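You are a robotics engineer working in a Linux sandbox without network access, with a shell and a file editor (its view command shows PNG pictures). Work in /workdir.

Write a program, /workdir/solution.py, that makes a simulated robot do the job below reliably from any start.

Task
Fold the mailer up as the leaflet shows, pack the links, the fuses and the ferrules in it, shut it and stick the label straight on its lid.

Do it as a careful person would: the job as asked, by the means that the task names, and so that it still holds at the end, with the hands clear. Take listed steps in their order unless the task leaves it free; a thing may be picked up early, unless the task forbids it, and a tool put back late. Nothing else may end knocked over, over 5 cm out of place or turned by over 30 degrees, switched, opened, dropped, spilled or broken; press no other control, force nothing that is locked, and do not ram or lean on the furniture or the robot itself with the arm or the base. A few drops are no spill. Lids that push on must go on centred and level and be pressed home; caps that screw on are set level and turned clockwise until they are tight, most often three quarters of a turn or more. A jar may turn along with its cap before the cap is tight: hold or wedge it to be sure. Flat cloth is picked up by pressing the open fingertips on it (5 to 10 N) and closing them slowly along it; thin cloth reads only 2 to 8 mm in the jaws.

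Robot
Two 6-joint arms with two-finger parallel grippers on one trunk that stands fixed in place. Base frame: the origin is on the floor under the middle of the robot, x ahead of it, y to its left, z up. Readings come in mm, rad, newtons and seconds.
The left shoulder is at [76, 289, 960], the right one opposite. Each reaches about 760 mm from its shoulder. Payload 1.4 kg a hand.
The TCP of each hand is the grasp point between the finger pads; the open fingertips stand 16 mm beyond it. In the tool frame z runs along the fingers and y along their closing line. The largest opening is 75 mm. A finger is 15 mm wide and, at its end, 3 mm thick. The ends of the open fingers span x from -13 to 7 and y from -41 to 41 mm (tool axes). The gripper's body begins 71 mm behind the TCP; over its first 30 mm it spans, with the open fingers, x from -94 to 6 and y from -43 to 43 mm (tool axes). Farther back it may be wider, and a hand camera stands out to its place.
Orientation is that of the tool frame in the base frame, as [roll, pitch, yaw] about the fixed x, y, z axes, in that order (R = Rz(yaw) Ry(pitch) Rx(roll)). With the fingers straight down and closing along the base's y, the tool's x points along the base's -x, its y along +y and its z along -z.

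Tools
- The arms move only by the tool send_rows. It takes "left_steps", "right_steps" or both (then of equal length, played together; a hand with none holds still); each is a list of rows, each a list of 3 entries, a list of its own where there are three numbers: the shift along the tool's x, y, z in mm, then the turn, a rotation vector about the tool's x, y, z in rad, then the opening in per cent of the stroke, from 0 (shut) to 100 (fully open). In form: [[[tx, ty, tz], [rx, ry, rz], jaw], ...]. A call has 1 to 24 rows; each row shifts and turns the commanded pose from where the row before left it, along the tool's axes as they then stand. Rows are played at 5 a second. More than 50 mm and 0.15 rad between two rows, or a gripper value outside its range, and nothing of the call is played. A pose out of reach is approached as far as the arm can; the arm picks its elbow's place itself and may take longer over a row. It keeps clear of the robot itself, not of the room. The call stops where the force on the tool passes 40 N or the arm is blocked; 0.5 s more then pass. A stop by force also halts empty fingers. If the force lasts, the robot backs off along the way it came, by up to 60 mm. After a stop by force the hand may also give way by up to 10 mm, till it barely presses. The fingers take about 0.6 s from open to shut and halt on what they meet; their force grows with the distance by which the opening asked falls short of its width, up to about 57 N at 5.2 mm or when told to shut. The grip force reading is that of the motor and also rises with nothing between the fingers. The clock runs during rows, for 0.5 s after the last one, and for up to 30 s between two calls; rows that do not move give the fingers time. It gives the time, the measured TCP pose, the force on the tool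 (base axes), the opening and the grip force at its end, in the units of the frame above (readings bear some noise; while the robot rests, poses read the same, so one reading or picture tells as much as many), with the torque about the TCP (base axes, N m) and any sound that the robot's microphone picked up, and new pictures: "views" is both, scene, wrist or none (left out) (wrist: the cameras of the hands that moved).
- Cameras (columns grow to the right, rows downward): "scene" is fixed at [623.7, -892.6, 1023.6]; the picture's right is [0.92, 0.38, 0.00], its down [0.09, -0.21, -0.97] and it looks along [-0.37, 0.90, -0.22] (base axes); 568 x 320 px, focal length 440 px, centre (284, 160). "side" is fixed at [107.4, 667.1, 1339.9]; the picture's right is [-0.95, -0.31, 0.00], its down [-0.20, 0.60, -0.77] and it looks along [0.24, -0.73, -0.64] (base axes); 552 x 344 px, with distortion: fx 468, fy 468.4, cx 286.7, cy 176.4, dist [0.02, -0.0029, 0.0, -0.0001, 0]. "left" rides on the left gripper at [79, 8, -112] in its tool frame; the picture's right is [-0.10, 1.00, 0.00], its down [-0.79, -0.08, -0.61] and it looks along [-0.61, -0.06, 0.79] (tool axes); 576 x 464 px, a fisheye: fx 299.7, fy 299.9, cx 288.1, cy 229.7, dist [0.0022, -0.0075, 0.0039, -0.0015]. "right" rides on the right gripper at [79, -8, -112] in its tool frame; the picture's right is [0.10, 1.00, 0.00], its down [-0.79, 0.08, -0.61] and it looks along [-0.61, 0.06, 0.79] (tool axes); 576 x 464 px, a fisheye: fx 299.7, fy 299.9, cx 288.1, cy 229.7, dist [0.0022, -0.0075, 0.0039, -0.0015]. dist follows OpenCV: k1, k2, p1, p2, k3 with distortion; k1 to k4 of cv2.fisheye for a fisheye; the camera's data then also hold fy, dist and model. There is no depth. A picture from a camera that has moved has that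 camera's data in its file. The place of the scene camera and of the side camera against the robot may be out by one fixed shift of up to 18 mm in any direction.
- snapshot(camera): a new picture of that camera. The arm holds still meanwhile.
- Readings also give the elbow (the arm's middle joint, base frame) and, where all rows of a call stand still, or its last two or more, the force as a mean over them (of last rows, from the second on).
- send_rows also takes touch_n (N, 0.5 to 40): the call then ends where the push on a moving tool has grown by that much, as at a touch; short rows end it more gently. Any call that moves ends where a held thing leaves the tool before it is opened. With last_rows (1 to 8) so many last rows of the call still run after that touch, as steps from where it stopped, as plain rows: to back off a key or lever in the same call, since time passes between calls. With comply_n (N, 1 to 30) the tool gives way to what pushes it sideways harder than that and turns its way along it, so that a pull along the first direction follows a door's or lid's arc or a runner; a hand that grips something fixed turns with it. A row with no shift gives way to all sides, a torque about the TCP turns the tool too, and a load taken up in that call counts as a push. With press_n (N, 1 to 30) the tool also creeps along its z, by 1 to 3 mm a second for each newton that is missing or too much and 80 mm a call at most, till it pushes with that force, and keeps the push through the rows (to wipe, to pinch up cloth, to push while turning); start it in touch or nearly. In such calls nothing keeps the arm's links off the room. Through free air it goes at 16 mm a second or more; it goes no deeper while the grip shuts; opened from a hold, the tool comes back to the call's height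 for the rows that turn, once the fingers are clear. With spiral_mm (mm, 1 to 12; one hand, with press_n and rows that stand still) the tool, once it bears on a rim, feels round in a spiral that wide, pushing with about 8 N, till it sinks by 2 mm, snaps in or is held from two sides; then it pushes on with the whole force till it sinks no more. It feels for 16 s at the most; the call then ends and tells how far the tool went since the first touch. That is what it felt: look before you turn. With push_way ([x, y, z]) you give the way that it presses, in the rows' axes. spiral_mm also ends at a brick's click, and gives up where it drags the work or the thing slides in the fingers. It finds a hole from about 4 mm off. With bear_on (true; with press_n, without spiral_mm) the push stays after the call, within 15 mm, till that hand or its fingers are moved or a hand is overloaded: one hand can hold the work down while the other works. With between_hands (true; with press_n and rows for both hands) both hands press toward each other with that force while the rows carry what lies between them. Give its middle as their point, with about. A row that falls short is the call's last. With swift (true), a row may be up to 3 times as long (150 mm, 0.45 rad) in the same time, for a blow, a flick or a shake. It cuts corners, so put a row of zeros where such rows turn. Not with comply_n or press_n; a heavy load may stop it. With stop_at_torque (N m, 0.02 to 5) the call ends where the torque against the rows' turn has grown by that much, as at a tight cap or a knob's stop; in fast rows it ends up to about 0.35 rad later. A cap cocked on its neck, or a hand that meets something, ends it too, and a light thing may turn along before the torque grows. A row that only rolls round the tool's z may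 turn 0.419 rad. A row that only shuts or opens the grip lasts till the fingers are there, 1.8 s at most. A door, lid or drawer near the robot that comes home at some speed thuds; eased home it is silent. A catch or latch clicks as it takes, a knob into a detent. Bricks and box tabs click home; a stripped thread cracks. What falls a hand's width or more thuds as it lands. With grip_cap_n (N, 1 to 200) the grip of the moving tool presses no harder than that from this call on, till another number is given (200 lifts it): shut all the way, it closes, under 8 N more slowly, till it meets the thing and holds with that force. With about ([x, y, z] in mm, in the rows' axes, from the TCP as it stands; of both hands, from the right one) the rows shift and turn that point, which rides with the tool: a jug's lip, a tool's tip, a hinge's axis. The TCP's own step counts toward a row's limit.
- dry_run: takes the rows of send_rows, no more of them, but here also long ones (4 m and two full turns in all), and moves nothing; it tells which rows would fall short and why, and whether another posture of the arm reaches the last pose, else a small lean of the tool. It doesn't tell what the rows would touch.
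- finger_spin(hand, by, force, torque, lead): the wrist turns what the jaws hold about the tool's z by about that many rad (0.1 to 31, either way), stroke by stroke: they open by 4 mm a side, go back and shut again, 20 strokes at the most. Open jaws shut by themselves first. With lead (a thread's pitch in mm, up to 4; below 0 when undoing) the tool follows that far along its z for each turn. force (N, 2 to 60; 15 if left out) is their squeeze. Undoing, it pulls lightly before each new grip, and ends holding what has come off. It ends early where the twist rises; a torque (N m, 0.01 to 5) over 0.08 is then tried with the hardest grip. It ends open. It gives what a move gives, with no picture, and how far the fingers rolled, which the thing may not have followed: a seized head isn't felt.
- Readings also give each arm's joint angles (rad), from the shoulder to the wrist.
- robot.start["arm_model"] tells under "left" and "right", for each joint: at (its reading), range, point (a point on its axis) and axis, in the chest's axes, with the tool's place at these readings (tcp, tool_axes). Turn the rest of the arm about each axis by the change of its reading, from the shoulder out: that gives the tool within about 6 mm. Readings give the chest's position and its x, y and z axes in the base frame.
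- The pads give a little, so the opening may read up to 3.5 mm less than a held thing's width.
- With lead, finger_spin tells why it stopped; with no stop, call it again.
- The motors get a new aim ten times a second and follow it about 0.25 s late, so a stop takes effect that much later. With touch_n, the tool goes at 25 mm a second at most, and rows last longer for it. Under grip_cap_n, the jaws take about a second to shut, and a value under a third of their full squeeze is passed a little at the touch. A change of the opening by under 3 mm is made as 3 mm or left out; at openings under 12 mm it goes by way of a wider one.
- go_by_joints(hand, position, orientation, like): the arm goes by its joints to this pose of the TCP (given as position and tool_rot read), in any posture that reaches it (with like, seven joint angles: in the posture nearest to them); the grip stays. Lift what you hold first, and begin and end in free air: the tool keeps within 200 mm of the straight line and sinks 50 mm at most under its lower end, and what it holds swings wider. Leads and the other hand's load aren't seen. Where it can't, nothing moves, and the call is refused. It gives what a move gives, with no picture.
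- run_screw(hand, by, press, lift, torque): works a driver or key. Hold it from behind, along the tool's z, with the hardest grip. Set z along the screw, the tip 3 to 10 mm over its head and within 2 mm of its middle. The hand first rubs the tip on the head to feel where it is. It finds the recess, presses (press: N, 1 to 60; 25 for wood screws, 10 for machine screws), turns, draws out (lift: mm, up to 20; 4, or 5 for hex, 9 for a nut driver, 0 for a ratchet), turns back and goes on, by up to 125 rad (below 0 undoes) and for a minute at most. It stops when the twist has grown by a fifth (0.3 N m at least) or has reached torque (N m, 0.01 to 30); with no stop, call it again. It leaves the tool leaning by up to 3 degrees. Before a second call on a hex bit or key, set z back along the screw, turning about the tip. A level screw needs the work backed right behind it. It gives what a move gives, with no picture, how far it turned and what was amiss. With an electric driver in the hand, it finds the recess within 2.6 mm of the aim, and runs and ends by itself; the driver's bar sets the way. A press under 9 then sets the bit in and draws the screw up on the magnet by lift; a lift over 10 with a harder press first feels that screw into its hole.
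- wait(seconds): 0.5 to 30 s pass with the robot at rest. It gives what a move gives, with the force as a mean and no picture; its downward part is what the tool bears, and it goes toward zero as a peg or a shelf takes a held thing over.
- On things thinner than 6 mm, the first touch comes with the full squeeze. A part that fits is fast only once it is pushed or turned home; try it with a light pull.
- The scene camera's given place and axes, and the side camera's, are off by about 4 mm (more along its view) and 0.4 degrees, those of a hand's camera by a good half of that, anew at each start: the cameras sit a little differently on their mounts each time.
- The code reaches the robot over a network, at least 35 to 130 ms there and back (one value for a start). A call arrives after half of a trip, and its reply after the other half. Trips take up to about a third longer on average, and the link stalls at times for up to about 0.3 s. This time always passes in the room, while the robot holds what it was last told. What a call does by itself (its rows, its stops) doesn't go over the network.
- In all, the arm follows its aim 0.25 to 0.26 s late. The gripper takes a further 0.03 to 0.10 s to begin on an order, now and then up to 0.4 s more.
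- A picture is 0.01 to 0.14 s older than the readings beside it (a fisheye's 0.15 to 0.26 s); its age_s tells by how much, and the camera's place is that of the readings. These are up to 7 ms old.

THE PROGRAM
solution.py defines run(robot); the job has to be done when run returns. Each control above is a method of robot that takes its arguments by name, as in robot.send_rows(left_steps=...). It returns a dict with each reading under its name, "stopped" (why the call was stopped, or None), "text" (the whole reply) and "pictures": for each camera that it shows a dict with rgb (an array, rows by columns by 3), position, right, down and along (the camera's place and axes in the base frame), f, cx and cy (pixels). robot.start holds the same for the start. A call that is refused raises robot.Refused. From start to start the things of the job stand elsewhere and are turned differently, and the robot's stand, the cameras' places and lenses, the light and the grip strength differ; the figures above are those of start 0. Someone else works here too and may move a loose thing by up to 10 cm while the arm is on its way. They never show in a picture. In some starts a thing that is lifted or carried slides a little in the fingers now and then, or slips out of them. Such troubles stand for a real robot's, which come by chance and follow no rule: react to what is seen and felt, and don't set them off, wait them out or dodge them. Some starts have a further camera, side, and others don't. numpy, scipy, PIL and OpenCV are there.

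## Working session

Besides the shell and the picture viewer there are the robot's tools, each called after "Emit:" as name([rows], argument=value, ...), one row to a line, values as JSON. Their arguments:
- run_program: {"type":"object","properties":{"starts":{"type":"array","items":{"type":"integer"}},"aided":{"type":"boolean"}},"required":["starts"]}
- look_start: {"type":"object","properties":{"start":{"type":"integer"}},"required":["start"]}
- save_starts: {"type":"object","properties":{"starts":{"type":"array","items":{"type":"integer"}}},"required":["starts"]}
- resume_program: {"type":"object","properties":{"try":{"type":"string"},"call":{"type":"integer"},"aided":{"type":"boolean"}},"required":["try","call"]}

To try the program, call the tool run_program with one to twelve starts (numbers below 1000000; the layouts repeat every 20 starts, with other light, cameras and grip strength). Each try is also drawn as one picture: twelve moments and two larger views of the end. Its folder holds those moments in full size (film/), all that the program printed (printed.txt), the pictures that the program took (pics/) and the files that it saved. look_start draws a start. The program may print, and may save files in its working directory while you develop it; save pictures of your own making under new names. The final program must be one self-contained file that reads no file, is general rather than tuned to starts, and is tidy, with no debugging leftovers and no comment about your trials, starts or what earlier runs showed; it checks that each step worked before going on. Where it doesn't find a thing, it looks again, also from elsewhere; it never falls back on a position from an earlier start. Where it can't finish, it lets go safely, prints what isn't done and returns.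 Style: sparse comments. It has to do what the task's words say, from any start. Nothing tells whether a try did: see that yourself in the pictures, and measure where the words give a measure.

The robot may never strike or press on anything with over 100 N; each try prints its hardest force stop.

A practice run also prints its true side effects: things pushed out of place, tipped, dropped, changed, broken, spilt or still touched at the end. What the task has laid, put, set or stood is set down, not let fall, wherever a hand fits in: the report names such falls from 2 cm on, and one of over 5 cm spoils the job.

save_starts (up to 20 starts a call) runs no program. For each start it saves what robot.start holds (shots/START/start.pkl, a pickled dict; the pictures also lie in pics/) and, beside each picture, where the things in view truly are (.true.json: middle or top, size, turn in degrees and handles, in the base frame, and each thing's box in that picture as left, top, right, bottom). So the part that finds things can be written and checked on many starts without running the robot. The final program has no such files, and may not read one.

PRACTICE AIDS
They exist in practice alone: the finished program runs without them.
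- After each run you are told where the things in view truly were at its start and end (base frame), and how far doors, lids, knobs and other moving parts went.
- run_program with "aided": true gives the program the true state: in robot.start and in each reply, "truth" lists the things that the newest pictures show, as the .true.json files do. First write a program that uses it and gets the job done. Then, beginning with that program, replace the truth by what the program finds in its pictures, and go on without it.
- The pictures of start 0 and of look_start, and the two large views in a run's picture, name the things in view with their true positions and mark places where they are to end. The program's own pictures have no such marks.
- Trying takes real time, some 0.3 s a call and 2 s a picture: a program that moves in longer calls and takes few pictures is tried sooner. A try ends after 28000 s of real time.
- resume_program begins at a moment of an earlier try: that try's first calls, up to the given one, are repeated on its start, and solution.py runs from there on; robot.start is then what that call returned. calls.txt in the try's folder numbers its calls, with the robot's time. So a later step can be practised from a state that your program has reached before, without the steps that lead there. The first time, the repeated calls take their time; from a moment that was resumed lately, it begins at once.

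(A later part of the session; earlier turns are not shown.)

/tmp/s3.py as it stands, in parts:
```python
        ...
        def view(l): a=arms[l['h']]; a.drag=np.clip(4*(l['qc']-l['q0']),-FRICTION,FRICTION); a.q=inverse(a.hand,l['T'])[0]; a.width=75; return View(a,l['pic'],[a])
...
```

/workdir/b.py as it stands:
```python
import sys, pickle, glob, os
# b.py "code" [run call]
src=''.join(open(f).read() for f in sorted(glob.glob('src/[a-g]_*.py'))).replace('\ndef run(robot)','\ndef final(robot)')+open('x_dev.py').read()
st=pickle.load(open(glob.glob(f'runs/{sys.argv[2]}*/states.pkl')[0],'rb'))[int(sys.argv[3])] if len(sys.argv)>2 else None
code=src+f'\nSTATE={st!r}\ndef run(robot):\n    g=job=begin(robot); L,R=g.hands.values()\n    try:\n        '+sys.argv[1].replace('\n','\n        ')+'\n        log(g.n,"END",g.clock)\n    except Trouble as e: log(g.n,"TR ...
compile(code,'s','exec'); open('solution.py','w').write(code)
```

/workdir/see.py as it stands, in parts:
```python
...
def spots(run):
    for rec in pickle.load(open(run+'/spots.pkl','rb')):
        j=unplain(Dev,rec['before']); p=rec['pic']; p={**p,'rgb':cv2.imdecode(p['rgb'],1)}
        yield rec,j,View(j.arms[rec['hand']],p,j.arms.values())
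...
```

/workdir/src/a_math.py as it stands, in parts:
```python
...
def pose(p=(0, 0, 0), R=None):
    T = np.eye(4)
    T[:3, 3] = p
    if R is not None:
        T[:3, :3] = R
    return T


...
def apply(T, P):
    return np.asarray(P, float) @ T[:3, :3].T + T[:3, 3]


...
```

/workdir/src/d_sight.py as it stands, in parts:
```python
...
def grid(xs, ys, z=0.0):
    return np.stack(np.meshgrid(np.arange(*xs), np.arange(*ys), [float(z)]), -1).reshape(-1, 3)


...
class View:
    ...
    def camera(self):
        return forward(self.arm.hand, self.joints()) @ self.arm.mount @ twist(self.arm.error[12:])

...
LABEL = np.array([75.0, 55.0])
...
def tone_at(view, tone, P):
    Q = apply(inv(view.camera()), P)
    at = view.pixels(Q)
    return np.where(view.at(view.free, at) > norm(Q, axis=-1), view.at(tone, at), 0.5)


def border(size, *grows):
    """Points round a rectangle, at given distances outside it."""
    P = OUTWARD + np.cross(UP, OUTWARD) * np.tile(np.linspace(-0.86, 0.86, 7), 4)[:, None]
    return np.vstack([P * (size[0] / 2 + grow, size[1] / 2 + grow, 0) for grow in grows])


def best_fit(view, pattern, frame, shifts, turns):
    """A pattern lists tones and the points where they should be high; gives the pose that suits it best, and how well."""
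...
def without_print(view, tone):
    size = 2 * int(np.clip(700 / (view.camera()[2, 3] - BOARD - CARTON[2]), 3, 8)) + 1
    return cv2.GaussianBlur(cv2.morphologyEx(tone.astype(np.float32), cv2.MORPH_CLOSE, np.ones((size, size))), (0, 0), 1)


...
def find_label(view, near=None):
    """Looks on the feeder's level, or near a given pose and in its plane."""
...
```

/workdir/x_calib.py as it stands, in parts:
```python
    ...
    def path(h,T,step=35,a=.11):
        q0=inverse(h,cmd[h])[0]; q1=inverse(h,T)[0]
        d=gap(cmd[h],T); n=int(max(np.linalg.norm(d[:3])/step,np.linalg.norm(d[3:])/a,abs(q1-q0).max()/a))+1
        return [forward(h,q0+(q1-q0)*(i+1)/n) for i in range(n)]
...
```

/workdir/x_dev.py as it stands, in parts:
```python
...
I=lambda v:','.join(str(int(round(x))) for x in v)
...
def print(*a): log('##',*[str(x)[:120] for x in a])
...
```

View /workdir/v/a.png

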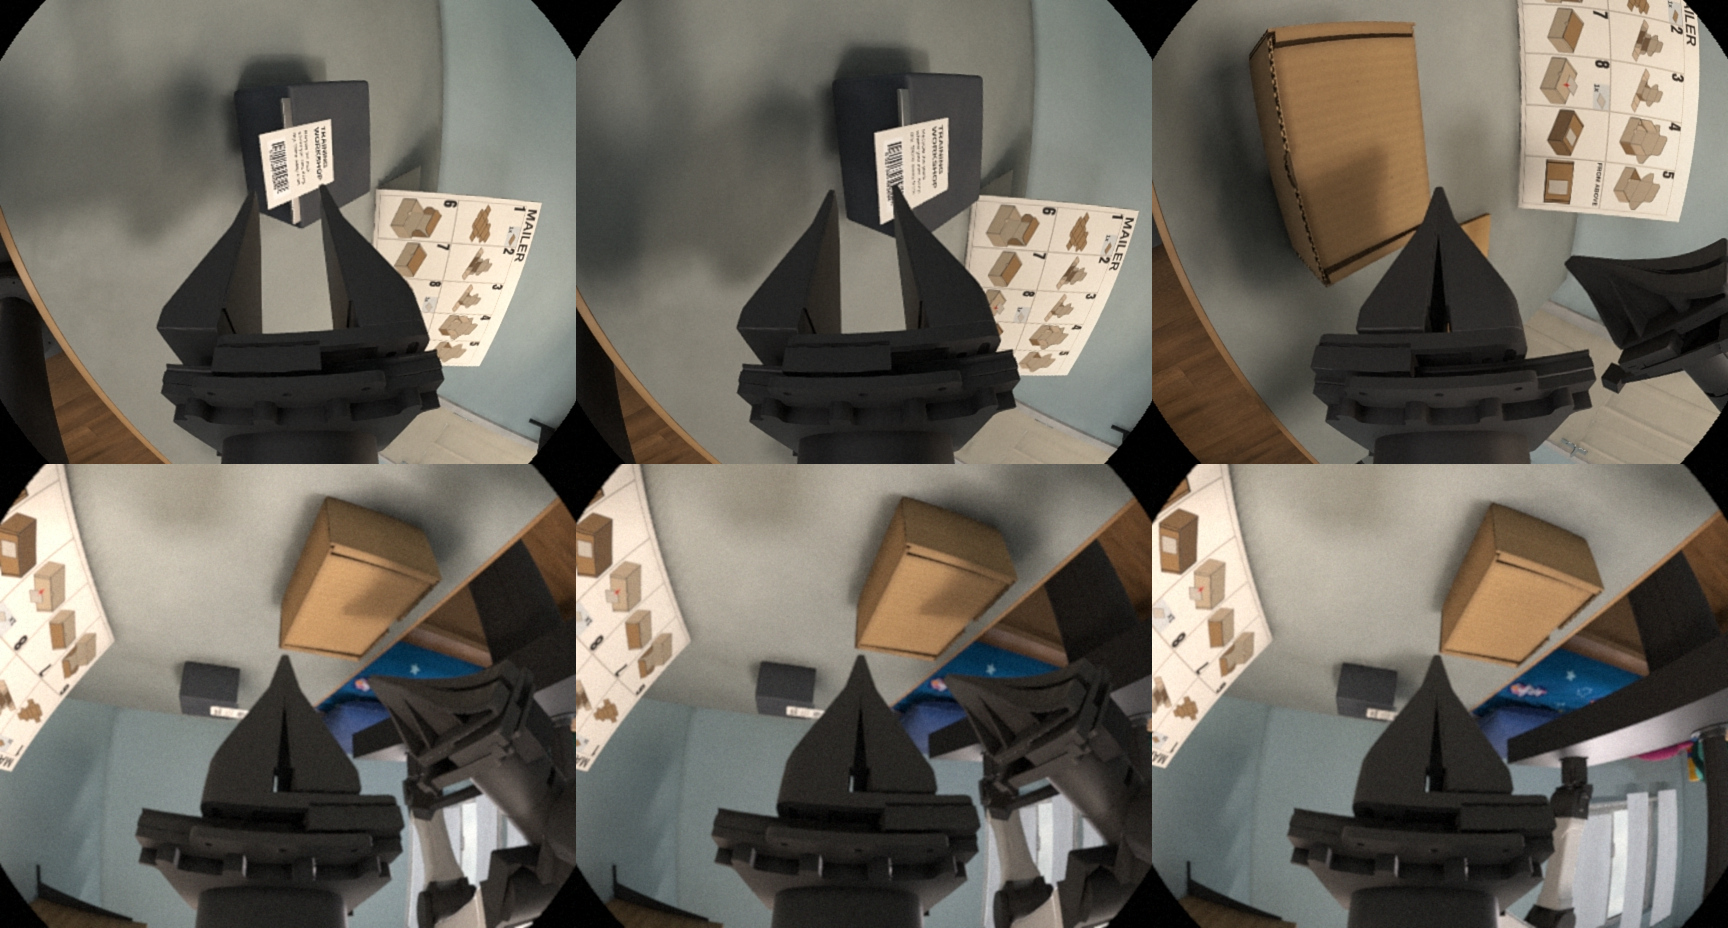

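```bash
cd /workdir; grep -l lay_label runs/*/log.txt | tr '\n' ' '; cat r; python3 - <<'E'
import json,glob
for s in range(20):
    for f in glob.glob(f'shots/{s}/pics/*.true.json'):
        t=[t for t in json.load(open(f))['things'] if t['name']=='label']
        if t: print(s,{k:v for k,v in t[0].items() if k not in('name','box')}); break
E
grep -h "spot label" runs/11[0-9]*/log.txt | awk '{print $4}' | tr '\n' ' '
```

```text
runs/100_start16/log.txt runs/108_start6/log.txt runs/113_start22/log.txt runs/113_start29/log.txt runs/113_start37/log.txt runs/115_start22/log.txt runs/116_start40/log.txt runs/116_start41/log.txt runs/116_start44/log.txt runs/116_start45/log.txt runs/116_start47/log.txt runs/116_start50/log.txt #!/bin/bash
cd /workdir; PYTHONPATH=/workdir:$PYTHONPATH python3 "$@"
0 {'centre': [397.0, 340.0, 795.0], 'size': [55.0, 75.0, 0.0], 'yaw': -91.0, 'tilt': 0, 'foot_top_z': [795.0, 796.0]}
1 {'centre': [393.0, 342.0, 795.0], 'size': [55.0, 75.0, 0.0], 'yaw': -90.0, 'tilt': 0, 'foot_top_z': [795.0, 796.0]}
2 {'centre': [396.0, 298.0, 795.0], 'size': [55.0, 75.0, 0.0], 'yaw': -91.0, 'tilt': 0, 'foot_top_z': [795.0, 796.0]}
3 {'centre': [377.0, 401.0, 795.0], 'size': [55.0, 75.0, 0.0], 'yaw': -88.0, 'tilt': 0, 'foot_top_z': [795.0, 796.0]}
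4 {'centre': [474.0, 366.0, 795.0], 'size': [55.0, 75.0, 0.0], 'yaw': -89.0, 'tilt': 0, 'foot_top_z': [795.0, 796.0]}
5 {'centre': [442.0, 405.0, 795.0], 'size': [55.0, 75.0, 0.0], 'yaw': -91.0, 'tilt': 0, 'foot_top_z': [795.0, 796.0]}
6 {'centre': [403.0, 416.0, 795.0], 'size': [55.0, 75.0, 0.0], 'yaw': -91.0, 'tilt': 0, 'foot_top_z': [795.0, 796.0]}
7 {'centre': [486.0, 326.0, 795.0], 'size': [55.0, 75.0, 0.0], 'yaw': -89.0, 'tilt': 0, 'foot_top_z': [795.0, 796.0]}
8 {'centre': [445.0, 427.0, 795.0], 'size': [55.0, 75.0, 0.0], 'yaw': -92.0, 'tilt': 0, 'foot_top_z': [795.0, 796.0]}
9 {'centre': [498.0, 264.0, 795.0], 'size': [55.0, 75.0, 0.0], 'yaw': -92.0, 'tilt': 0, 'foot_top_z': [795.0, 796.0]}
10 {'centre': [377.0, 363.0, 795.0], 'size': [55.0, 75.0, 0.0], 'yaw': -90.0, 'tilt': 0, 'foot_top_z': [795.0, 796.0]}
11 {'centre': [378.0, 376.0, 795.0], 'size': [55.0, 75.0, 0.0], 'yaw': -90.0, 'tilt': 0, 'foot_top_z': [795.0, 796.0]}
12 {'centre': [494.0, 417.0, 795.0], 'size': [55.0, 75.0, 0.0], 'yaw': -90.0, 'tilt': 0, 'foot_top_z': [795.0, 796.0]}
13 {'centre': [433.0, 360.0, 795.0], 'size': [55.0, 75.0, 0.0], 'yaw': -88.0, 'tilt': 0, 'foot_top_z': [795.0, 796.0]}
14 {'centre': [485.0, 410.0, 795.0], 'size': [55.0, 75.0, 0.0], 'yaw': -91.0, 'tilt': 0, 'foot_top_z': [795.0, 796.0]}
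15 {'centre': [451.0, 272.0, 795.0], 'size': [55.0, 75.0, 0.0], 'yaw': -90.0, 'tilt': 0, 'foot_top_z': [795.0, 796.0]}
16 {'centre': [441.0, 424.0, 795.0], 'size': [55.0, 75.0, 0.0], 'yaw': -91.0, 'tilt': 0, 'foot_top_z': [795.0, 796.0]}
17 {'centre': [446.0, 469.0, 795.0], 'size': [55.0, 75.0, 0.0], 'yaw': -91.0, 'tilt': 0, 'foot_top_z': [795.0, 796.0]}
18 {'centre': [484.0, 376.0, 795.0], 'size': [55.0, 75.0, 0.0], 'yaw': -91.0, 'tilt': 0, 'foot_top_z': [795.0, 796.0]}
19 {'centre': [385.0, 390.0, 795.0], 'size': [55.0, 75.0, 0.0], 'yaw': -89.0, 'tilt': 0, 'foot_top_z': [795.0, 796.0]}
0,2,0,1 1,2,0,1 -1,-1,0,0 -1,-3,0,-2 1,2,0,1 -1,3,0,0 -10,2,0,1 -12,0,0,-1 0,3,0,0 -5,2,0,-2 -3,1,0,1 -4,1,0,-2 2,0,0,0 -1,2,0,0 1,2,0,0 0,2,0,-1 -4,2,0,-1 -4,1,0,0 -3,2,0,0 -4,1,0,-2 1,8,0,2 -3,10,0,1 7,3,0,1 4,3,0,1 -6,-3,0,0 -8,-3,0,-2 -12,8,0,2 -16,7,0,2 -7,3,0,2 -9,4,0,1 -5,1,0,0 -3,0,0,0 
```

```bash
cd /workdir; cat src/e_fold.py; cat ed.py an.py lg.sh
```

```text
# ----------------------------------------------------------------- holding

def hold(hand, u, v, back=0, out=40, cam=90, jaw=0, press=20):
    """Presses the card on the table."""
    def at(z, **changes):
        return hand.way((u, v, z), back, out, cam, jaw, **changes)
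    hand.approach(at(60), at(22))
    hand.move(at(12), at(0, step=4), at(1, force=(0, 0, -press)))


def let_go(hand, up=60):
    way = hand.aim
    hand.reach(way.but(load=NO_LOAD), way.moved(UP * up))


def rest(hand, z=150):
    return hand.way((-20, 190, z), 10, 30, 120)


def withdraw(hand):
    """From wherever it is, the hand sets down a carton, lets go and backs away."""
    if hand.aim.jaw == 0 and hand.arm.width > 30:
        with suppress(Trouble):
            hand.move(hand.aim.moved(UP * (5 - hand.place(hand.aim)[2]), 5), touch_n=8)
    way = hand.aim.but(load=NO_LOAD, jaw=0 if hand.keeps else min(max(hand.aim.jaw, hand.arm.width + 30), 75), step=15)
    out = way.drawn_back(np.clip((110 - hand.place(way)[2]) * 1.3, 30, 120))
    _, v, z = hand.place(out)
    hand.move(way.but(jaw=hand.aim.jaw), way, way)
    hand.reach(out, hand.shifted(out, (0, max(215 - v, 0), max(150 - z, 0))), rest(hand))


def grip_front_wall(hand, press=20):
    def at(jaw, **changes):
        return hand.way((-51.5, 32, 51), 0, 48, 90, jaw, **changes)
    hand.approach(hand.way((-50, 130, 140), 5, 40, 100, 44), at(44).drawn_back(50))
    hand.move(at(44, step=10), at(0), at(0), at(0), grip_cap_n=200)
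    if hand.arm.width > 6:
        raise Trouble('the front wall is not between the fingers')
    hand.move(at(0, force=(0, 0, -press)))


def free_front_wall(hand):
    way = hand.aim.but(load=NO_LOAD)
    hand.move(way, way.but(jaw=40), way.but(jaw=44))
    hand.reach(hand.aim.drawn_back(60), rest(hand))


def lies_at(job, goal, within=7):
    off = gap(job.box, goal)
    return norm(off[:2]) < within and abs(off[5]) < within / 160


def drag(job, goal):
    """Both hands press on the card, each where it has most room, and slide it to the goal."""
    us, v = ((-85, -30, 30, 85, 158), 102) if abs(job.sight.angles).max() < 7 else ((25,), 180)

    def ways(z, **changes):
        def amiss(way):
            return max(abs(T[0, 3] - 395) for T in (way.T, goal @ inv(job.box) @ way.T))
        return {name: min((hand.way((u, v, z), 0, 14, **changes) for u in us), key=amiss) for name, hand in job.hands.items()}
    if lies_at(job, goal):
        return
    job.move(together(ways(100), ways(30)), free=True)
    job.look()
    job.move(together(ways(12), ways(0, step=4), ways(1.4, force=(0, 0, -7))))
    for _ in range(3):
        before = job.box
        slides = {name: (job.aim(name), goal @ inv(job.box) @ job.aim(name).T) for name in HANDS}
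        shifts = {name: end[:3, 3] - way.T[:3, 3] for name, (way, end) in slides.items()}
        rows = max(map(norm, shifts.values())) / 9
        paths = {}
        for name, (way, end) in slides.items():
            pulling = way.pushing(shifts[name] / max(norm(shifts[name]), 8) * 3.5)
            paths[name] = [pulling, pulling.but(T=end, step=max(norm(shifts[name]), 1) / rows), way.but(T=end)]
        job.move(paths)
        job.sight.put(blend(job.box, goal, 0.9))
        job.look(slid=15)
        if lies_at(job, goal) or norm(gap(before, job.box) * (1, 1, 1, 0, 0, 150)) < 0.5 * norm(list(shifts.values())[0]):
            break
    job.move({name: [job.aim(name).but(load=NO_LOAD), job.aim(name).moved(UP * 70)] for name in HANDS}, free=True)
    job.look()


def slide(hand, goal):
    """Moves the box by the wall that the hand holds."""
    job, load = hand.job, hand.aim.load
    for _ in range(3):
        if lies_at(job, goal):
            break
        ways = {name: job.aim(name).but(load=NO_LOAD, step=12) for name in HANDS}
        job.move({name: [way, way.but(T=goal @ inv(job.box) @ way.T)] for name, way in ways.items()})
        job.sight.put(goal)
        job.look(slid=15)
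    hand.move(hand.aim.but(T=hand.arm.tip(), load=load))


def together(*stages):
    return {name: [stage[name] for stage in stages] for name in HANDS}


# ------------------------------------------------------ front and back wall

def pin(hand, hinge, toward, length, to=60, press=9, follow=0.5, **lean):
    """Raises a flat panel by pushing on its far edge toward its crease."""
    holder, key, r = hand.other, 'out' if toward[1] else 'back', length + 2
    at, held = hand.flap(hinge, toward, **lean), holder.aim

    def arc(a, press, radius=r, n=-1.4, push=1.5, step=7):
        return at(a, radius, n, push, press, step=step, **{key: lean.get(key, 0) + follow * max(a - 8, 0)})
    hand.reach(at(0, r + 12, 30), at(0, r + 12, 14))
    hand.move(at(0, r + 12, 4, step=10), at(0, r + 12, -2.4, step=2.5), at(0, r + 12, -1.4, -6))
    hand.job.move({hand.name: [at(0, r + 1, -1.4, -5.5, 3, step=2.5)] + [at(0, r, -1.4, -5.5, press * f) for f in (0.6, 0.8, 1)],
                   holder.name: [held] * 4 + [held.pushing(hand.vector(np.r_[toward, 0]) * 3.5)]})
    rising = zip(np.linspace(10, to, 4)[1:], (press, press * 0.8, press * 0.6))
    hand.move(arc(0, press, push=0), arc(10, press, step=5), *[arc(a, p) for a, p in rising])
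    hand.job.move({hand.name: [arc(to, 0), arc(to, 0, length + 25, 10, 0, 10)], holder.name: [held]})


def hold_side(hand):
    if not hand.aim.load.any():
        hold(hand, -5, 155, out=41, jaw=68, press=30)


def take_ear(hand):
    """Raises the back ear and takes it as a handle."""
    job, holder, ear = hand.job, hand.other, hand.name + ' back ear'
    if job.angles[ear] < 15:
        job.move({hand.name: [hand.way((84, 141, 90), 4, 2)], holder.name: [holder.way((88, 30, 90), 10, 40, 150)]}, free=True)
        hold(holder, 88, 30, 10, 40, 150)
        for _ in range(3):
            pin(hand, (84, 79.9), (0, 1), 47, to=50, back=4, out=2)
            job.look({ear: 22})
            if job.angles[ear] > 14:
                break
        let_go(holder)
        job.need(ear, 14)
    if job.angles['front wall'] < 12:
        hold(holder, -73, 60, -5, 36, 102, press=18)
    else:
        hold_side(holder)
    at = hand.flap((92, 79.9), (0, 1), out=45, back=-24, step=8, jaw=40, pad=1)
    hand.reach(at(0, 62, 45, step=20), at(0, 62, 20))
    hand.move(at(0, 60, 3), at(0, 44, 2, step=5))
    hand.move(*[at(a, r, -1.4, 1.5) for a, r in ((14, 41), (30, 37), (45, 32), (45, 26))],
              at(45, 26, -1.4, jaw=3), *[at(45, 26, jaw=0)] * 3, grip_cap_n=35)
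    return hand.aim.but(T=hand.arm.tip())


def crease_walls(hand):
    """By the ear the card is tipped up round the front crease, and then the back wall round its own."""
    job, holder = hand.job, hand.other
    grip = take_ear(hand)

    def lifted(u, a, push=0.0):
        return hand.turned(grip, (u, 0, 0), (0, -1, 0), a).but(step=12).pushing(hand.vector(forth(a)) * push)
    if job.angles['front wall'] < 12:
        hand.move(*[lifted(-51.5, a, 1.5) for a in (15, 30, 45, 57)])
        job.wait(6)
        hand.move(lifted(-51.5, 42, 0.5), lifted(-51.5, 28))
        holder.move(holder.aim.but(load=NO_LOAD), holder.shifted(holder.aim, (-10, 25, 50)))
        job.move({hand.name: [lifted(-51.5, 14), grip], holder.name: [holder.way((-60, 140, 80), 0, 45, 95)]})
        job.look({'front wall': 26, hand.name + ' back ear': 42})
        hold_side(holder)
    hand.move(*[lifted(51.5, a, 0.5) for a in (15, 30, 45, 65)])
    job.wait(5)
    down = lifted(51.5, 27)
    hand.move(lifted(51.5, 42, 0.5), down, down.but(jaw=30))
    hand.reach(hand.aim.drawn_back(50), hand.way((120, 185, 150), 20, 55))
    job.look({'back wall': 28, hand.name + ' back ear': 24})


def overfold(hand, at, end):
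    """Card springs far back, so a wall is pressed well past upright and kept there a while."""
    hand.move(*[at(a, step=8).pushing(hand.vector((-0.2 * end, 0, -1)) * press) for a, press in ((146, 8.5), (154, 14))])
    hand.job.wait(8)


def raise_back_wall(hand):
    job = hand.job
    hold_side(hand.other)
    flap = hand.flap((51.5, 0), (1, 0), along=48, step=15)

    def at(a, r=57, out=45, push=0, **changes):
        return flap(a, r, -4, push, out=out, back=np.interp(a, (35, 80, 115, 140), (30, 0, 0, -16)), **changes)
    start = job.need('back wall', 15)
    arc = ((45, 183, 64, 1), (65, 174, 64, 1), (80, 155, 60, 1), (100, 130, 50, 1.5), (120, 108, 45, 1.8))
    hand.reach(at(start + 12, 190, 58, along=125), at(start - 14, 188, 62, along=108))
    hand.move(at(start - 14, 188, 64), at(start, 187, 64, 0.5), *[at(*stage) for stage in arc if stage[0] > start + 5],
              at(130, 80, 45, 2.5, step=8), at(140, 57, 45, 3.6, step=8))
    overfold(hand, at, 1)
    hand.move(at(136, 62), at(118, 100, 50), at(98, 135, 60), at(74, 140, 60))
    hand.reach(at(66, 140, 60, along=160), rest(hand))
    let_go(hand.other)
    hand.other.reach(rest(hand.other))
    job.look({'back wall': 88, 'left back ear': -20, 'right back ear': -20})
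    job.need('back wall', 75)


def raise_front_wall(hand):
    """The finger's face takes the wall's raised edge and carries it round."""
    job = hand.job
    hold_side(hand.other)
    start = job.need('front wall', 8)
    flap = hand.flap((-51.5, -35), (-1, 0), cam=90, step=7)
    deep = min(71 * sind(start), 15)
    half = 2 + 0.156 * deep

    def on_edge(a, push=2.5, press=4, away=0, **changes):
        back = np.interp(a, (20, 55), (2, 14))
        w = a + back
        r, n = (71 - deep * sind(w) + half * cosd(w), -1.4 - deep * cosd(w) - half * sind(w)) if w < 99 else (71 - deep, -4)
        return flap(a, r + away, n, push, press * np.clip((69 - w) / 60, 0, 1), back=back, out=np.interp(a, (15, 50), (0, 22)), **changes)

    def at(a, push=0, step=10):
        return flap(a, 57, -4, push, along=10, back=8, out=25, step=step)
    first = on_edge(start, 0, 0, 10)
    hand.reach(hand.way((-30, 200, 130), 0, 20, 130), hand.way((-110, 150, 110), 2, 0, 90), first.moved(UP * (30 + deep), 25))
    hand.move(first.moved(UP * 5, 10), first.but(step=2.5), on_edge(start, 0, 2, 1, step=2.5),
              *[on_edge(a) for a in (start + 1, 35, 50, 70, 90) if a > start], at(100, 2.7), at(118, 2.8), at(140, 3.4))
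    overfold(hand, at, -1)
    hand.move(*[at(a) for a in (140, 120, 100, 80, 70)])
    hand.reach(hand.shifted(at(68), (0, 0, 70)), hand.way((-70, 130, 140), 5, 30, 100), rest(hand))
    let_go(hand.other)
    hand.other.reach(rest(hand.other))
    job.look({'front wall': 88, 'left front ear': -15, 'right front ear': -15})
    job.need('front wall', 75)


# ---------------------------------------------------------------- the sides

# Per ear angle: the hand's lean, the way it leans (0 outward, 90 to the front) and its camera's way.
BACK_EAR = ((0, 28, 50, 75, 100, 125, 155), (46, 51, 54, 56, 55, 48, 47), (2, 22, 36, 50, 58, 78, 90),
            (180, 188, 195, 193, 185, 180, 180))
FRONT_EAR = ((0, 30, 60, 90, 125, 155), (45, 45, 45, 45, 45, 45), (26, 13, 6, 3, -2, -5), (90, 90, 88, 86, 85, 85))


def behind_flap(hand, hinge, end, angle, r, z, table, push=0, gap=5, step=9):
    """The fingertip behind a flap that swings about an upright crease at the back (end 1) or front (-1)."""
    lean, way, cam = (np.interp(angle, table[0], row) for row in table[1:])
    radial, ahead = np.array([-end * sind(angle), cosd(angle), 0]), np.array([-end * cosd(angle), -sind(angle), 0])
    return hand.way(np.r_[hinge, z] + radial * r - ahead * gap, atand(tand(lean) * sind(way)),
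                    atand(tand(lean) * cosd(way)), cam, force=ahead * push, step=step)


def fold_ear(hand, end, low):
    """A wall that nothing holds tips over unless its ear is pushed at the very foot."""
    job = hand.job
    name = f"{hand.name} {'back' if end > 0 else 'front'} ear"

    def at(e, r=31, push=0, gap=5):
        z = np.interp(e, (-5, 10, 40, 90), (8, 4, 4, 7)) if low else 15
        way = behind_flap(hand, (51.5 * end, 79.9), end, e, r, z, BACK_EAR if end > 0 else FRONT_EAR, push, gap)
        return way.pushing(-UP * push * low * np.interp(e, (0, 15, 40, 80), (0, 2, 2, 0)))
    arc = ((-12, 36), (0, 36), (20, 36), (40, 35), (60, 33), (80, 31), (100, 30), (120, 30), (138, 30), (152, 30))
    for more in (0, 0.7, 1.4):
        start = job.angles[name]
        if start > 80:
            break
        first = at(start, 38, gap=22 - 0.3 * min(start, 0))
        hand.reach(hand.shifted(first, (0, 50, 65), 25), hand.shifted(first, (0, 32, 20)))
        hand.move(hand.shifted(first, (0, 0, 4), 8),
                  *[at(e, r, 1 + more, np.interp(e, (0, 90, 150), (5, 2, -2))) for e, r in arc if e > start - 5])
        job.wait(8)
        hand.reach(at(130), at(100), at(75), hand.shifted(at(75), (0, 30, 10)), hand.shifted(at(75), (0, 60, 70)))
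        job.look({name: 94})
    job.need(name, 78, 112)


def trim_back_wall(hand, goal=86.5):
    """Short of upright the ear is in the side wall's way, past upright the wing; a touch on the wing sets it."""
    job = hand.job
    at = hand.flap((51.5, 0), (1, 0), out=58, along=112, step=10)
    beyond = {1: 1.5, -1: 1.5}
    for _ in range(4):
        start = job.angles['back wall']
        if abs(start - goal) <= 2.3:
            return
        way = 1 if start < goal else -1
        gap = -8.5 if way > 0 else 22
        near = at(start - 5 * way, 112, gap - 4 * way)
        clear = [hand.shifted(near, (0, 55, 25)), hand.shifted(near, (-50, 80, 45))]
        hand.reach(*clear[::-1])
        hand.move(near, at(goal + beyond[way] * way, 112, gap, 0.3 * way, step=5))
        hand.reach(near, *clear)
        job.look({'back wall': goal})
        beyond[way] += (goal - job.angles['back wall']) * way
    job.need('back wall', 82, 90)


def across(a):
    return np.array([0, cosd(a), sind(a)])


def on_inner_wall(outer, top, inner, r):
    """A point on the inner wall's back, r from its crease, and the way to push it on."""
    a = outer + top + inner
    return (0, 83.1, 0) + 71.1 * across(outer) + 6.9 * across(outer + top) + r * across(a) - 1.4 * across(a + 90), across(a + 90)


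def stand_side(hand):
    """Lifts the inner wall's edge, gets a finger under it and carries it up and in, the outer wall following."""
    job, side = hand.job, hand.name

    def under(outer, top, inner, depth, lean, back, push=1):
        a = max(outer + top + inner, 99 - lean)
        p = on_inner_wall(outer, top, inner, 69)[0] - depth * across(a) - 2 * across(a + 90)
        return hand.way(p, back, lean, force=across(a + 90) * push, step=8)
    hand.reach(hand.way((-25, 239, 90), 0, 2))
    pin(hand, (-25, 159), (0, 1), 69, to=68, press=11, follow=0.35, out=2)
    job.look({side + ' inner wall': 25})
    raised = job.need(side + ' inner wall', 10, 60)
    depth = min(69 * sind(raised), 20)
    first = under(0, 0, raised, depth, 25, 0, 0)
    hand.move(*[hand.shifted(first, (0, v, z), step) for v, z, step in ((25, 30, 20), (12, 3, 10), (10, -1, 3), (1, -1, 3))])
    hand.move(under(2, 8, raised + 10, depth, 30, 5), under(12, 10, raised + 15, 22, 32, 15), under(30, 10, raised + 12, 25, 35, 25),
              under(55, 8, raised + 8, 27, 35, 30), under(80, 8, raised + 8, 27, 32, 30), under(92, 10, raised + 10, 27, 30, 30))
    job.sight.assume({side + ' wall top': 10}, True)
    job.look({side + ' outer wall': 85, side + ' inner wall': 46})
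    job.need(side + ' outer wall', 65)


PALM = (6, 0, -88)
LATCHED = {'front ear': 89.5, 'back ear': 89.5, 'outer wall': 89.6, 'wall top': 92, 'inner wall': 87.5}


def astride(hand, v, z, jaw, down=0, roll=0, pry=0):
    """The fingers on both sides of the side wall, the palm on its rim, the inner fingertip prying outward."""
    way = hand.turned(hand.way((24, v, z), 43, 0, jaw=jaw, step=5), (0, v, 76), (1, 0, 0), roll)
    return way.pushing(hand.vector((0, -1.5 * (down > 0) - pry, -down)), PALM).pushing(hand.vector((0, pry, 0)))


def roll_side(hand):
    """One finger keeps the outer wall upright while the other rolls the inner wall over and down."""
    def one(a, lean, jaw):
        p, ahead = on_inner_wall(92, 12, a - 104, 42)
        return hand.way(p + (9, 0, 0), 39, lean, 180, jaw, -1, ahead * 2.5, 8)

    def two(a, r, z, u, press=1.5):
        p = (u, 81, 78) + r * across(a) - 1.4 * across(a + 90)
        d = (u, 82, z) - p
        return hand.way(p, 42, atand(-d[2] / d[1]), 180, min(75, norm(d)), -1, across(a + 90) * 2.3 - (0, press, 0), 7)
    hand.move(one(146, 8, 0), *[one(148, 8, jaw) for jaw in (15, 30, 45, 60, 75)], one(160, 28, 75))
    hand.move(two(170, 42, 60, 14), two(185, 43, 58, 16), two(205, 45, 51, 19), two(232, 45, 40, 22), two(248, 45, 33, 23, 2),
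              astride(hand, 78.5, 22, 16, 2), astride(hand, 77.5, 19, 16, 7), astride(hand, 77.5, 19, 16, 7))


def latch_side(hand):
    """The palm presses the rim while the tab is slid over its narrow slot, outward and then back."""
    job = hand.job
    job.heard = ''
    v = hand.local(PALM)[1]

    def sweep(rows, *stages):
        steps = np.vstack([np.linspace(a, b, rows) for a, b in zip(stages, stages[1:])])
        hand.move(*[astride(hand, v, 17, *step) for step in steps])
    for pry, down in ((11, 22), (15, 24), (19, 24)):
        sweep(7, (16, 7, 7, 0), (16, down, 8, 0), (16, down, 10, pry / 2), (16, down, 12, pry))
        if 'click' not in job.heard:
            sweep(7, (16, down, 12, pry), (20, down, 12, 0), (23, 8, 10, 0), (23, down, 10, 0))
        if 'click' in job.heard:
            break
    hand.move(*[astride(hand, v + 2, 16, 26, 25, 3)] * 6, astride(hand, v, 21, 30), astride(hand, v, 32, 44))
    hand.reach(hand.shifted(astride(hand, 79.7, 32, 44), (-15, 0, 80), 15))
    if 'click' not in job.heard:
        raise Trouble(f'the {hand.name} tab did not click home')
    job.sight.assume({f'{hand.name} {name}': angle for name, angle in LATCHED.items()}, True)


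def fold_side(hand, first):
    hand.reach(hand.way((20, 200, 130), 5, 40))
    fold_ear(hand, 1, first)
    fold_ear(hand, -1, False)
    if first:
        trim_back_wall(hand)
    hand.reach(hand.way((-10, 210, 130), 5, 20, 135))
    stand_side(hand)
    roll_side(hand)
    latch_side(hand)
    hand.approach(rest(hand))
def sub(f,a,b,n=1):
    f=next(iter(__import__('glob').glob(f'/workdir/src/{f}_*.py')),f) if len(f)==1 else f
    s=open(f).read(); assert s.count(a)>=1,(f,a); assert n==0 or s.count(a)==1,('many',f,a); open(f,'w').write(s.replace(a,b))
def cut(f,a,b,new):
    "replaces from a up to (not including) b"
    f=next(iter(__import__('glob').glob(f'/workdir/src/{f}_*.py')),f) if len(f)==1 else f
    s=open(f).read(); i=s.index(a); j=s.index(b,i+1) if b else len(s); open(f,'w').write(s[:i]+new+s[j:])
# an.py N: anomalies of the last N runs
import sys,glob,re
for d in sorted(glob.glob('/workdir/runs/*'))[-int(sys.argv[1]):]:
    L=[re.sub(r'\s+',' ',l.strip()) for l in open(d+'/log.txt')]; out=[]; last={}; step=''; n=0; keep=0
    for l in L:
        m=re.match(r'\d+ (\w+) .*t=\d+',l)
        if m: step=re.sub(r' t=\d+','',l); n=0; continue
        l=re.sub(r' [LR](top|inner)[+-][5-7]\b(?!\()','',l)
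        exp=re.findall(r'(\w+)([+-]\d+)\((\d+)\)(\??)',l); n+=bool(exp); why=''
        if re.search('##|TROUBLE|Error|leant|limit|out of reach|blocked|thud',l): why='!'; keep=0
        elif exp and n>1 and not re.search('trim|crease|stand_side|shut',step): why='again'
        elif any(abs(int(e))>11 and not q for _,e,_,q in exp): why='est'
        elif ' spot ' in l and ('False' in l or max(map(abs,map(int,re.search(r'spot \w+ (\S+)',l).group(1).split(','))))>10): why='spot'
        elif (e:=re.search(r'\| e(\S+)',l)) and max(map(abs,map(int,e.group(1).split(','))))>5: why='place'
        elif re.search(r'FIT(-|0\.[01])',l): why='fit'
        if why: out.append(f'[{step}] {l[:150]}')
        for k,v in re.findall(r'(links|fuses|ferrules|label)@(\S+)',l): last[k]=v
        for k,v in re.findall(r'\b(tuck|[LR]wing|[LR]frontE|[LR]backE|[LR]inner)=(\d+)',l):
            if re.search(k+r'[+-]\d+\(',l): last.setdefault(k,[]).append(v)
    print('==',d[14:],L[-1][:40],*[f"{k}:{v if isinstance(v,str) else '/'.join(v)}" for k,v in last.items()])
    for o in out[:14]: print('  ',o)
# lg.sh [n runs] [pattern]
for d in $(ls -d runs/* | tail -${1:-1}); do echo "== ${d#runs/}"; grep -E "${2:-.}" $d/log.txt | tr -s ' ' | cut -c1-${3:-190}; done
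```

```bash
cd /workdir; cat > t2.py <<'E'
from see import *
def sized(view, label):
    white = without_print(view, view.rgb.min(2)); white=white/np.percentile(tone_at(view,white,apply(label,border(LABEL,-5))),50)
    pattern = (white, border(LABEL, -1)), (1 - white, border(LABEL, 1))
    eye=view.camera()[:3,3]; out=[]
    for k in np.arange(-.10,.101,.01):
        f=pose((label[:3,3]-eye)*k)@label
        for step in (1,.4):
            span=(-3*step,3.1*step,step); f,s=best_fit(view,pattern,f,grid(span,span),np.arange(*span))
        out.append((s,k,f))
    return out
for run in sorted(glob.glob('runs/1*')):
    if not os.path.exists(run+'/spots.pkl'): continue
    try: S=list(spots(run))
    except Exception as e: continue
    for rec,j,v in S:
        if rec['name']!='label' or rec['true']['centre'][2]<790: continue
        T,s=find_label(v); t=apply(j.gauge,rec['true']['centre']); o=sized(v,T); b=max(o,key=lambda x:x[0])
        print(run[5:],I(T[:3,3]-t),f'{s:.2f} d{norm(T[:3,3]-v.camera()[:3,3]):.0f} ->',I(b[2][:3,3]-t),f'{b[1]:.2f}',I([100*x[0] for x in o[::2]]))
E
./r t2.py
```

```text
Traceback (most recent call last):
  File "/workdir/t2.py", line 18, in <module>
    T,s=find_label(v); t=apply(j.gauge,rec['true']['centre']); o=sized(v,T); b=max(o,key=lambda x:x[0])
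                         ~~~~~^^^^^^^^^^^^^^^^^^^^^^^^^^^^^^^
  File "<string>", line 63, in apply
TypeError: 'NoneType' object is not subscriptable
```

```bash
cd /workdir; sed -i "s/if rec\['name'\]!='label' or/if j.gauge is None or rec['name']!='label' or/" t2.py; ./r t2.py
```

```text
108_start6 2,5,0 0.89 d242 -> 0,6,2 -0.01 20,22,25,31,36,36,31,26,21,20,19
108_start6 2,4,0 0.81 d201 -> 0,4,1 -0.01 20,21,24,28,31,31,28,24,21,19,19
109_start6 1,5,0 0.88 d239 -> 0,5,2 -0.01 20,22,24,30,36,36,33,27,21,20,20
109_start6 0,5,0 0.80 d195 -> -2,5,1 -0.01 19,20,22,26,29,30,27,25,21,19,18
110_start21 0,2,0 0.85 d239 -> 1,1,-2 0.01 21,21,23,25,32,39,40,34,27,22,21
110_start21 0,3,0 0.76 d196 -> 0,2,0 -0.00 20,23,26,27,31,35,33,27,24,21,22
110_start42 -1,0,0 0.84 d240 -> -4,0,2 -0.01 21,22,25,31,35,34,31,27,21,19,18
110_start42 -1,-2,0 0.77 d201 -> -4,-3,1 -0.01 21,23,26,31,33,32,28,24,22,20,18
110_start69 1,2,0 0.82 d238 -> -4,4,5 -0.03 24,27,32,37,38,33,28,26,24,22,20
110_start69 -1,3,0 0.77 d198 -> -6,4,3 -0.03 27,30,35,39,38,33,28,25,25,25,22
111_start24 -10,3,0 0.83 d231 -> -10,3,0 -0.00 21,21,23,28,34,35,33,27,22,20,19
111_start24 -12,1,0 0.82 d199 -> -12,0,0 -0.00 26,27,30,33,36,37,34,29,25,24,23
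113_start22 0,3,0 0.88 d236 -> -3,3,2 -0.01 24,25,27,32,40,41,36,28,24,23,17
113_start22 -5,2,0 0.79 d194 -> -3,1,-1 0.01 20,25,27,29,34,39,38,33,28,25,25
113_start22 -3,1,0 0.89 d246 -> -1,0,-2 0.01 22,24,25,28,33,38,37,32,27,24,23
113_start22 -4,1,0 0.82 d195 -> -1,-1,-2 0.02 23,24,26,27,30,36,39,35,29,25,24
113_start29 2,0,0 0.87 d236 -> -2,1,3 -0.02 23,25,28,35,39,38,32,25,22,22,21
113_start29 -1,2,0 0.84 d195 -> -2,2,0 -0.00 26,27,29,33,38,40,36,30,26,24,24
113_start37 1,2,0 0.84 d243 -> -3,3,3 -0.02 21,24,28,35,38,35,29,24,21,20,19
113_start37 0,2,0 0.80 d202 -> -2,2,1 -0.01 25,28,30,35,37,36,32,28,25,25,19
115_start22 -4,2,0 0.87 d238 -> -4,1,0 -0.00 22,23,24,29,37,41,38,31,24,22,22
115_start22 -4,1,0 0.78 d195 -> -3,1,-1 0.01 22,23,24,27,33,37,35,29,24,23,23
115_start22 -3,2,0 0.81 d229 -> -2,1,-2 0.01 17,20,22,23,29,36,36,29,22,20,19
115_start22 -4,1,0 0.79 d196 -> -2,0,-1 0.01 26,26,27,30,35,40,41,37,32,29,29
116_start40 1,8,0 0.86 d233 -> -3,9,3 -0.02 20,22,26,33,38,36,29,23,20,20,17
116_start40 -3,10,0 0.80 d188 -> -4,9,0 -0.00 23,23,24,27,33,37,35,29,24,23,19
116_start41 7,3,0 0.85 d241 -> 6,3,0 -0.00 21,22,24,27,35,40,37,30,23,21,21
116_start41 4,3,0 0.79 d192 -> 6,2,-2 0.02 23,23,24,25,30,36,37,33,27,24,21
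116_start44 -6,-3,0 0.81 d234 -> -8,-3,2 -0.01 22,24,26,31,36,35,30,25,22,22,23
116_start44 -8,-3,0 0.83 d195 -> -8,-4,0 -0.00 24,26,27,29,34,38,36,31,27,24,23
116_start45 -12,8,0 0.88 d228 -> -11,7,-2 0.01 21,22,23,24,31,38,39,34,28,24,23
116_start45 -16,7,0 0.80 d195 -> -12,5,-5 0.04 24,24,25,26,27,31,37,39,36,31,27
116_start47 -7,3,0 0.90 d234 -> -7,3,0 -0.00 23,24,26,31,38,41,38,32,25,23,23
116_start47 -9,4,0 0.84 d197 -> -7,3,-2 0.02 24,25,26,29,32,38,40,36,30,26,25
116_start50 -5,1,0 0.69 d230 -> -5,1,0 -0.00 20,21,21,23,30,32,28,22,18,17,17
116_start50 -3,0,0 0.70 d189 -> -5,1,1 -0.01 20,24,25,26,30,30,25,21,21,21,19
```

```bash
cd /workdir; sed -i 's/split(.,.))))>5: why=.place./split(","))))>9: why="place"/' an.py; python3 b.py "g.fix=0; stepwise(g); peel_label(L)" 116_start44 405; grep -n place an.py
```

```text
14:        elif (e:=re.search(r'\| e(\S+)',l)) and max(map(abs,map(int,e.group(1).split(","))))>9: why="place"
```

Emit:
resume_program(try="116_start44", call=405, aided=true)

```text
start 44: the program ran to its end; ended at 767 s after 16 calls; force stops 0; side effects: mb label is still touched; picture: runs/117_start44/film.png
truly, at the start (base frame, mm): mailer middle [412.0, 105.0, 721.0], turned -65.0 degrees; links middle [583.0, -169.0, 737.0], turned -5.0 degrees; mailer inside top [416.0, 107.0, 723.0], turned -65.0 degrees; fuses middle [576.0, -247.0, 737.0], turned -5.0 degrees; ferrules middle [569.0, -324.0, 737.0], turned -5.0 degrees; label middle [474.0, 366.0, 795.0], turned -89.0 degrees; mailer front wall middle [333.0, 69.0, 721.0], turned to 0.0 degrees (shut 90.0, open 0.0); mailer left front ear middle [291.0, 163.0, 721.0], turned to -0.0 degrees (shut 90.0, open 0.0); mailer left outer wall middle [362.0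, 213.0, 721.0], turned to -0.0 degrees (shut 90.0, open 0.0); mailer left wall top middle [346.0, 249.0, 721.0], turned to -0.0 degrees (shut 90.0, open 0.0); mailer right front ear middle [377.0, -24.0, 721.0], turned to -0.0 degrees (shut 90.0, open 0.0); mailer left inner wall middle [330.0, 283.0, 721.0], turned to -0.0 degrees (shut 90.0, open 0.0); mailer back wall middle [491.0, 142.0, 721.0], turned to -0.0 degrees (shut 90.0, open 0.0); mailer left back ear middle [447.0, 234.0, 721.0], turned to 0.0 degrees (shut 90.0, open 0.0); mailer right outer wall middle [462.0, -3.0, 721.0], turned to -0.0 degrees (shut 90.0, open 0.0); mailer right wall top middle [478.0, -38.0, 721.0], turned to -0.0 degrees (shut 90.0, open 0.0)
truly, at the end (base frame, mm): mailer middle [404.0, -2.0, 721.0], turned -87.0 degrees; links middle [408.0, -2.0, 731.0], turned 3.0 degrees; mailer inside top [408.0, -2.0, 723.0], turned -87.0 degrees; fuses middle [411.0, -3.0, 747.0], turned 3.0 degrees; ferrules middle [412.0, -1.0, 763.0], turned 4.0 degrees; label middle [467.0, 366.0, 872.0], turned -90.0 degrees; mailer right wall top middle [408.0, -82.0, 792.0], turned to 91.4 degrees (shut 90.0, open 0.0); label feeder middle [520.0, 368.0, 757.0], turned -89.0 degrees; mailer right outer wall middle [408.0, -85.0, 757.0], turned to 89.6 degrees (shut 90.0, open 0.0); mailer right front ear middle [379.0, -83.0, 756.0], turned to 89.5 degrees (shut 90.0, open 0.0); mailer right lid wing middle [409.0, -73.0, 764.0], turned to 92.2 degrees (shut 90.0, open 0.0); mailer right inner wall middle [407.0, -78.0, 758.0], turned to 88.0 degrees (shut 90.0, open 0.0); mailer right back ear middle [436.0, -81.0, 755.0], turned to 89.5 degrees (shut 90.0, open 0.0); mailer lid middle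 [404.0, -2.0, 790.0], turned to 91.5 degrees (shut 90.0, open 0.0); mailer tuck flap middle [355.0, -4.0, 756.0], turned to 88.2 degrees (shut 90.0, open 0.0); mailer front wall middle [352.0, -4.0, 757.0], turned to 89.3 degrees (shut 90.0, open 0.0)
truly, parts that move: mailer front wall turns from 90 (shut) to 0 (open) degrees: 0 at the start, 0 to 151.3 on the way, 89.3 at the end; mailer left front ear turns from 90 (shut) to 0 (open) degrees: -0 at the start, -37.5 to 167.5 on the way, 89.5 at the end; mailer left outer wall turns from 90 (shut) to 0 (open) degrees: -0 at the start, -0 to 90.4 on the way, 89.6 at the end; mailer left wall top turns from 90 (shut) to 0 (open) degrees: -0 at the start, -0.7 to 94.7 on the way, 94.5 at the end; mailer right front ear turns from 90 (shut) to 0 (open) degrees: -0 at the start, -37.5 to 166.6 on the way, 89.5 at the end; mailer left inner wall turns from 90 (shut) to 0 (open) degrees: -0 at the start, -0 to 125.7 on the way, 84.8 at the end; mailer back wall turns from 90 (shut) to 0 (open) degrees: -0 at the start, -1.6 to 155.5 on the way, 91.1 at the end; mailer left back ear turns from 90 (shut) to 0 (open) degrees: 0 at the start, -53.2 to 161.4 on the way, 89.5 at the end
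```

```bash
cd /workdir; cat runs/117_start44/log.txt; python3 -c "
import cv2,numpy as np,glob
F=sorted(glob.glob('runs/117_start44/pics/*_left.png')); print(len(F))
ims=[cv2.resize(cv2.imread(f)[40:260,200:420],None,fx=1.6,fy=1.6,interpolation=2) for f in F[-12:]]
cv2.imwrite('v/a.png',np.vstack([np.hstack(ims[i:i+4]) for i in (0,4,8)]))
"; python3 b.py "g.fix=0; g.loud=1; g.film='both'; peel_label(L)" 116_start44 405
```

```text
405 peel_label l t=748
  406 fetch l e-2,1,-2 F0,-1,2 w30 
  407 spot label -6,-3,0,1 
  408 fetch l e-3,0,-3 F-1,0,1 w27 
  409 spot label -9,-3,0,-2 
  410 peel_label l e5,-2,1 F0,-1,3 w27 
  411 peel_label l e1,0,2 F-2,-1,2 w27 
  412 peel_label l e1,0,2 F0,0,-3 w20  label@90,364,81,-92,0
  413 peel_label l e1,0,3 F0,0,-3 w14  label@94,364,85,-92,0
  414 peel_label l e1,0,3 F-2,-2,3 w0 
  415 peel_label l e1,0,3 F-2,0,3 w0 
  416 peel_label l e1,0,3 F-2,0,2 w0 
  417 peel_label l e1,0,3 F0,0,2 w0 
  418 peel_label l e2,1,3 F0,0,-2 w0  label@99,363,89,-93,20
  419 peel_label l e1,0,3 F2,0,-3 w0  label@96,363,96,-93,35
  420 peel_label l e-1,0,3 F-1,0,-1 w0  label@92,364,116,-93,47
  421 peel_label l e0,0,3 F0,1,-2 w0  label@82,364,151,-93,47
421 END 766.9
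16
```

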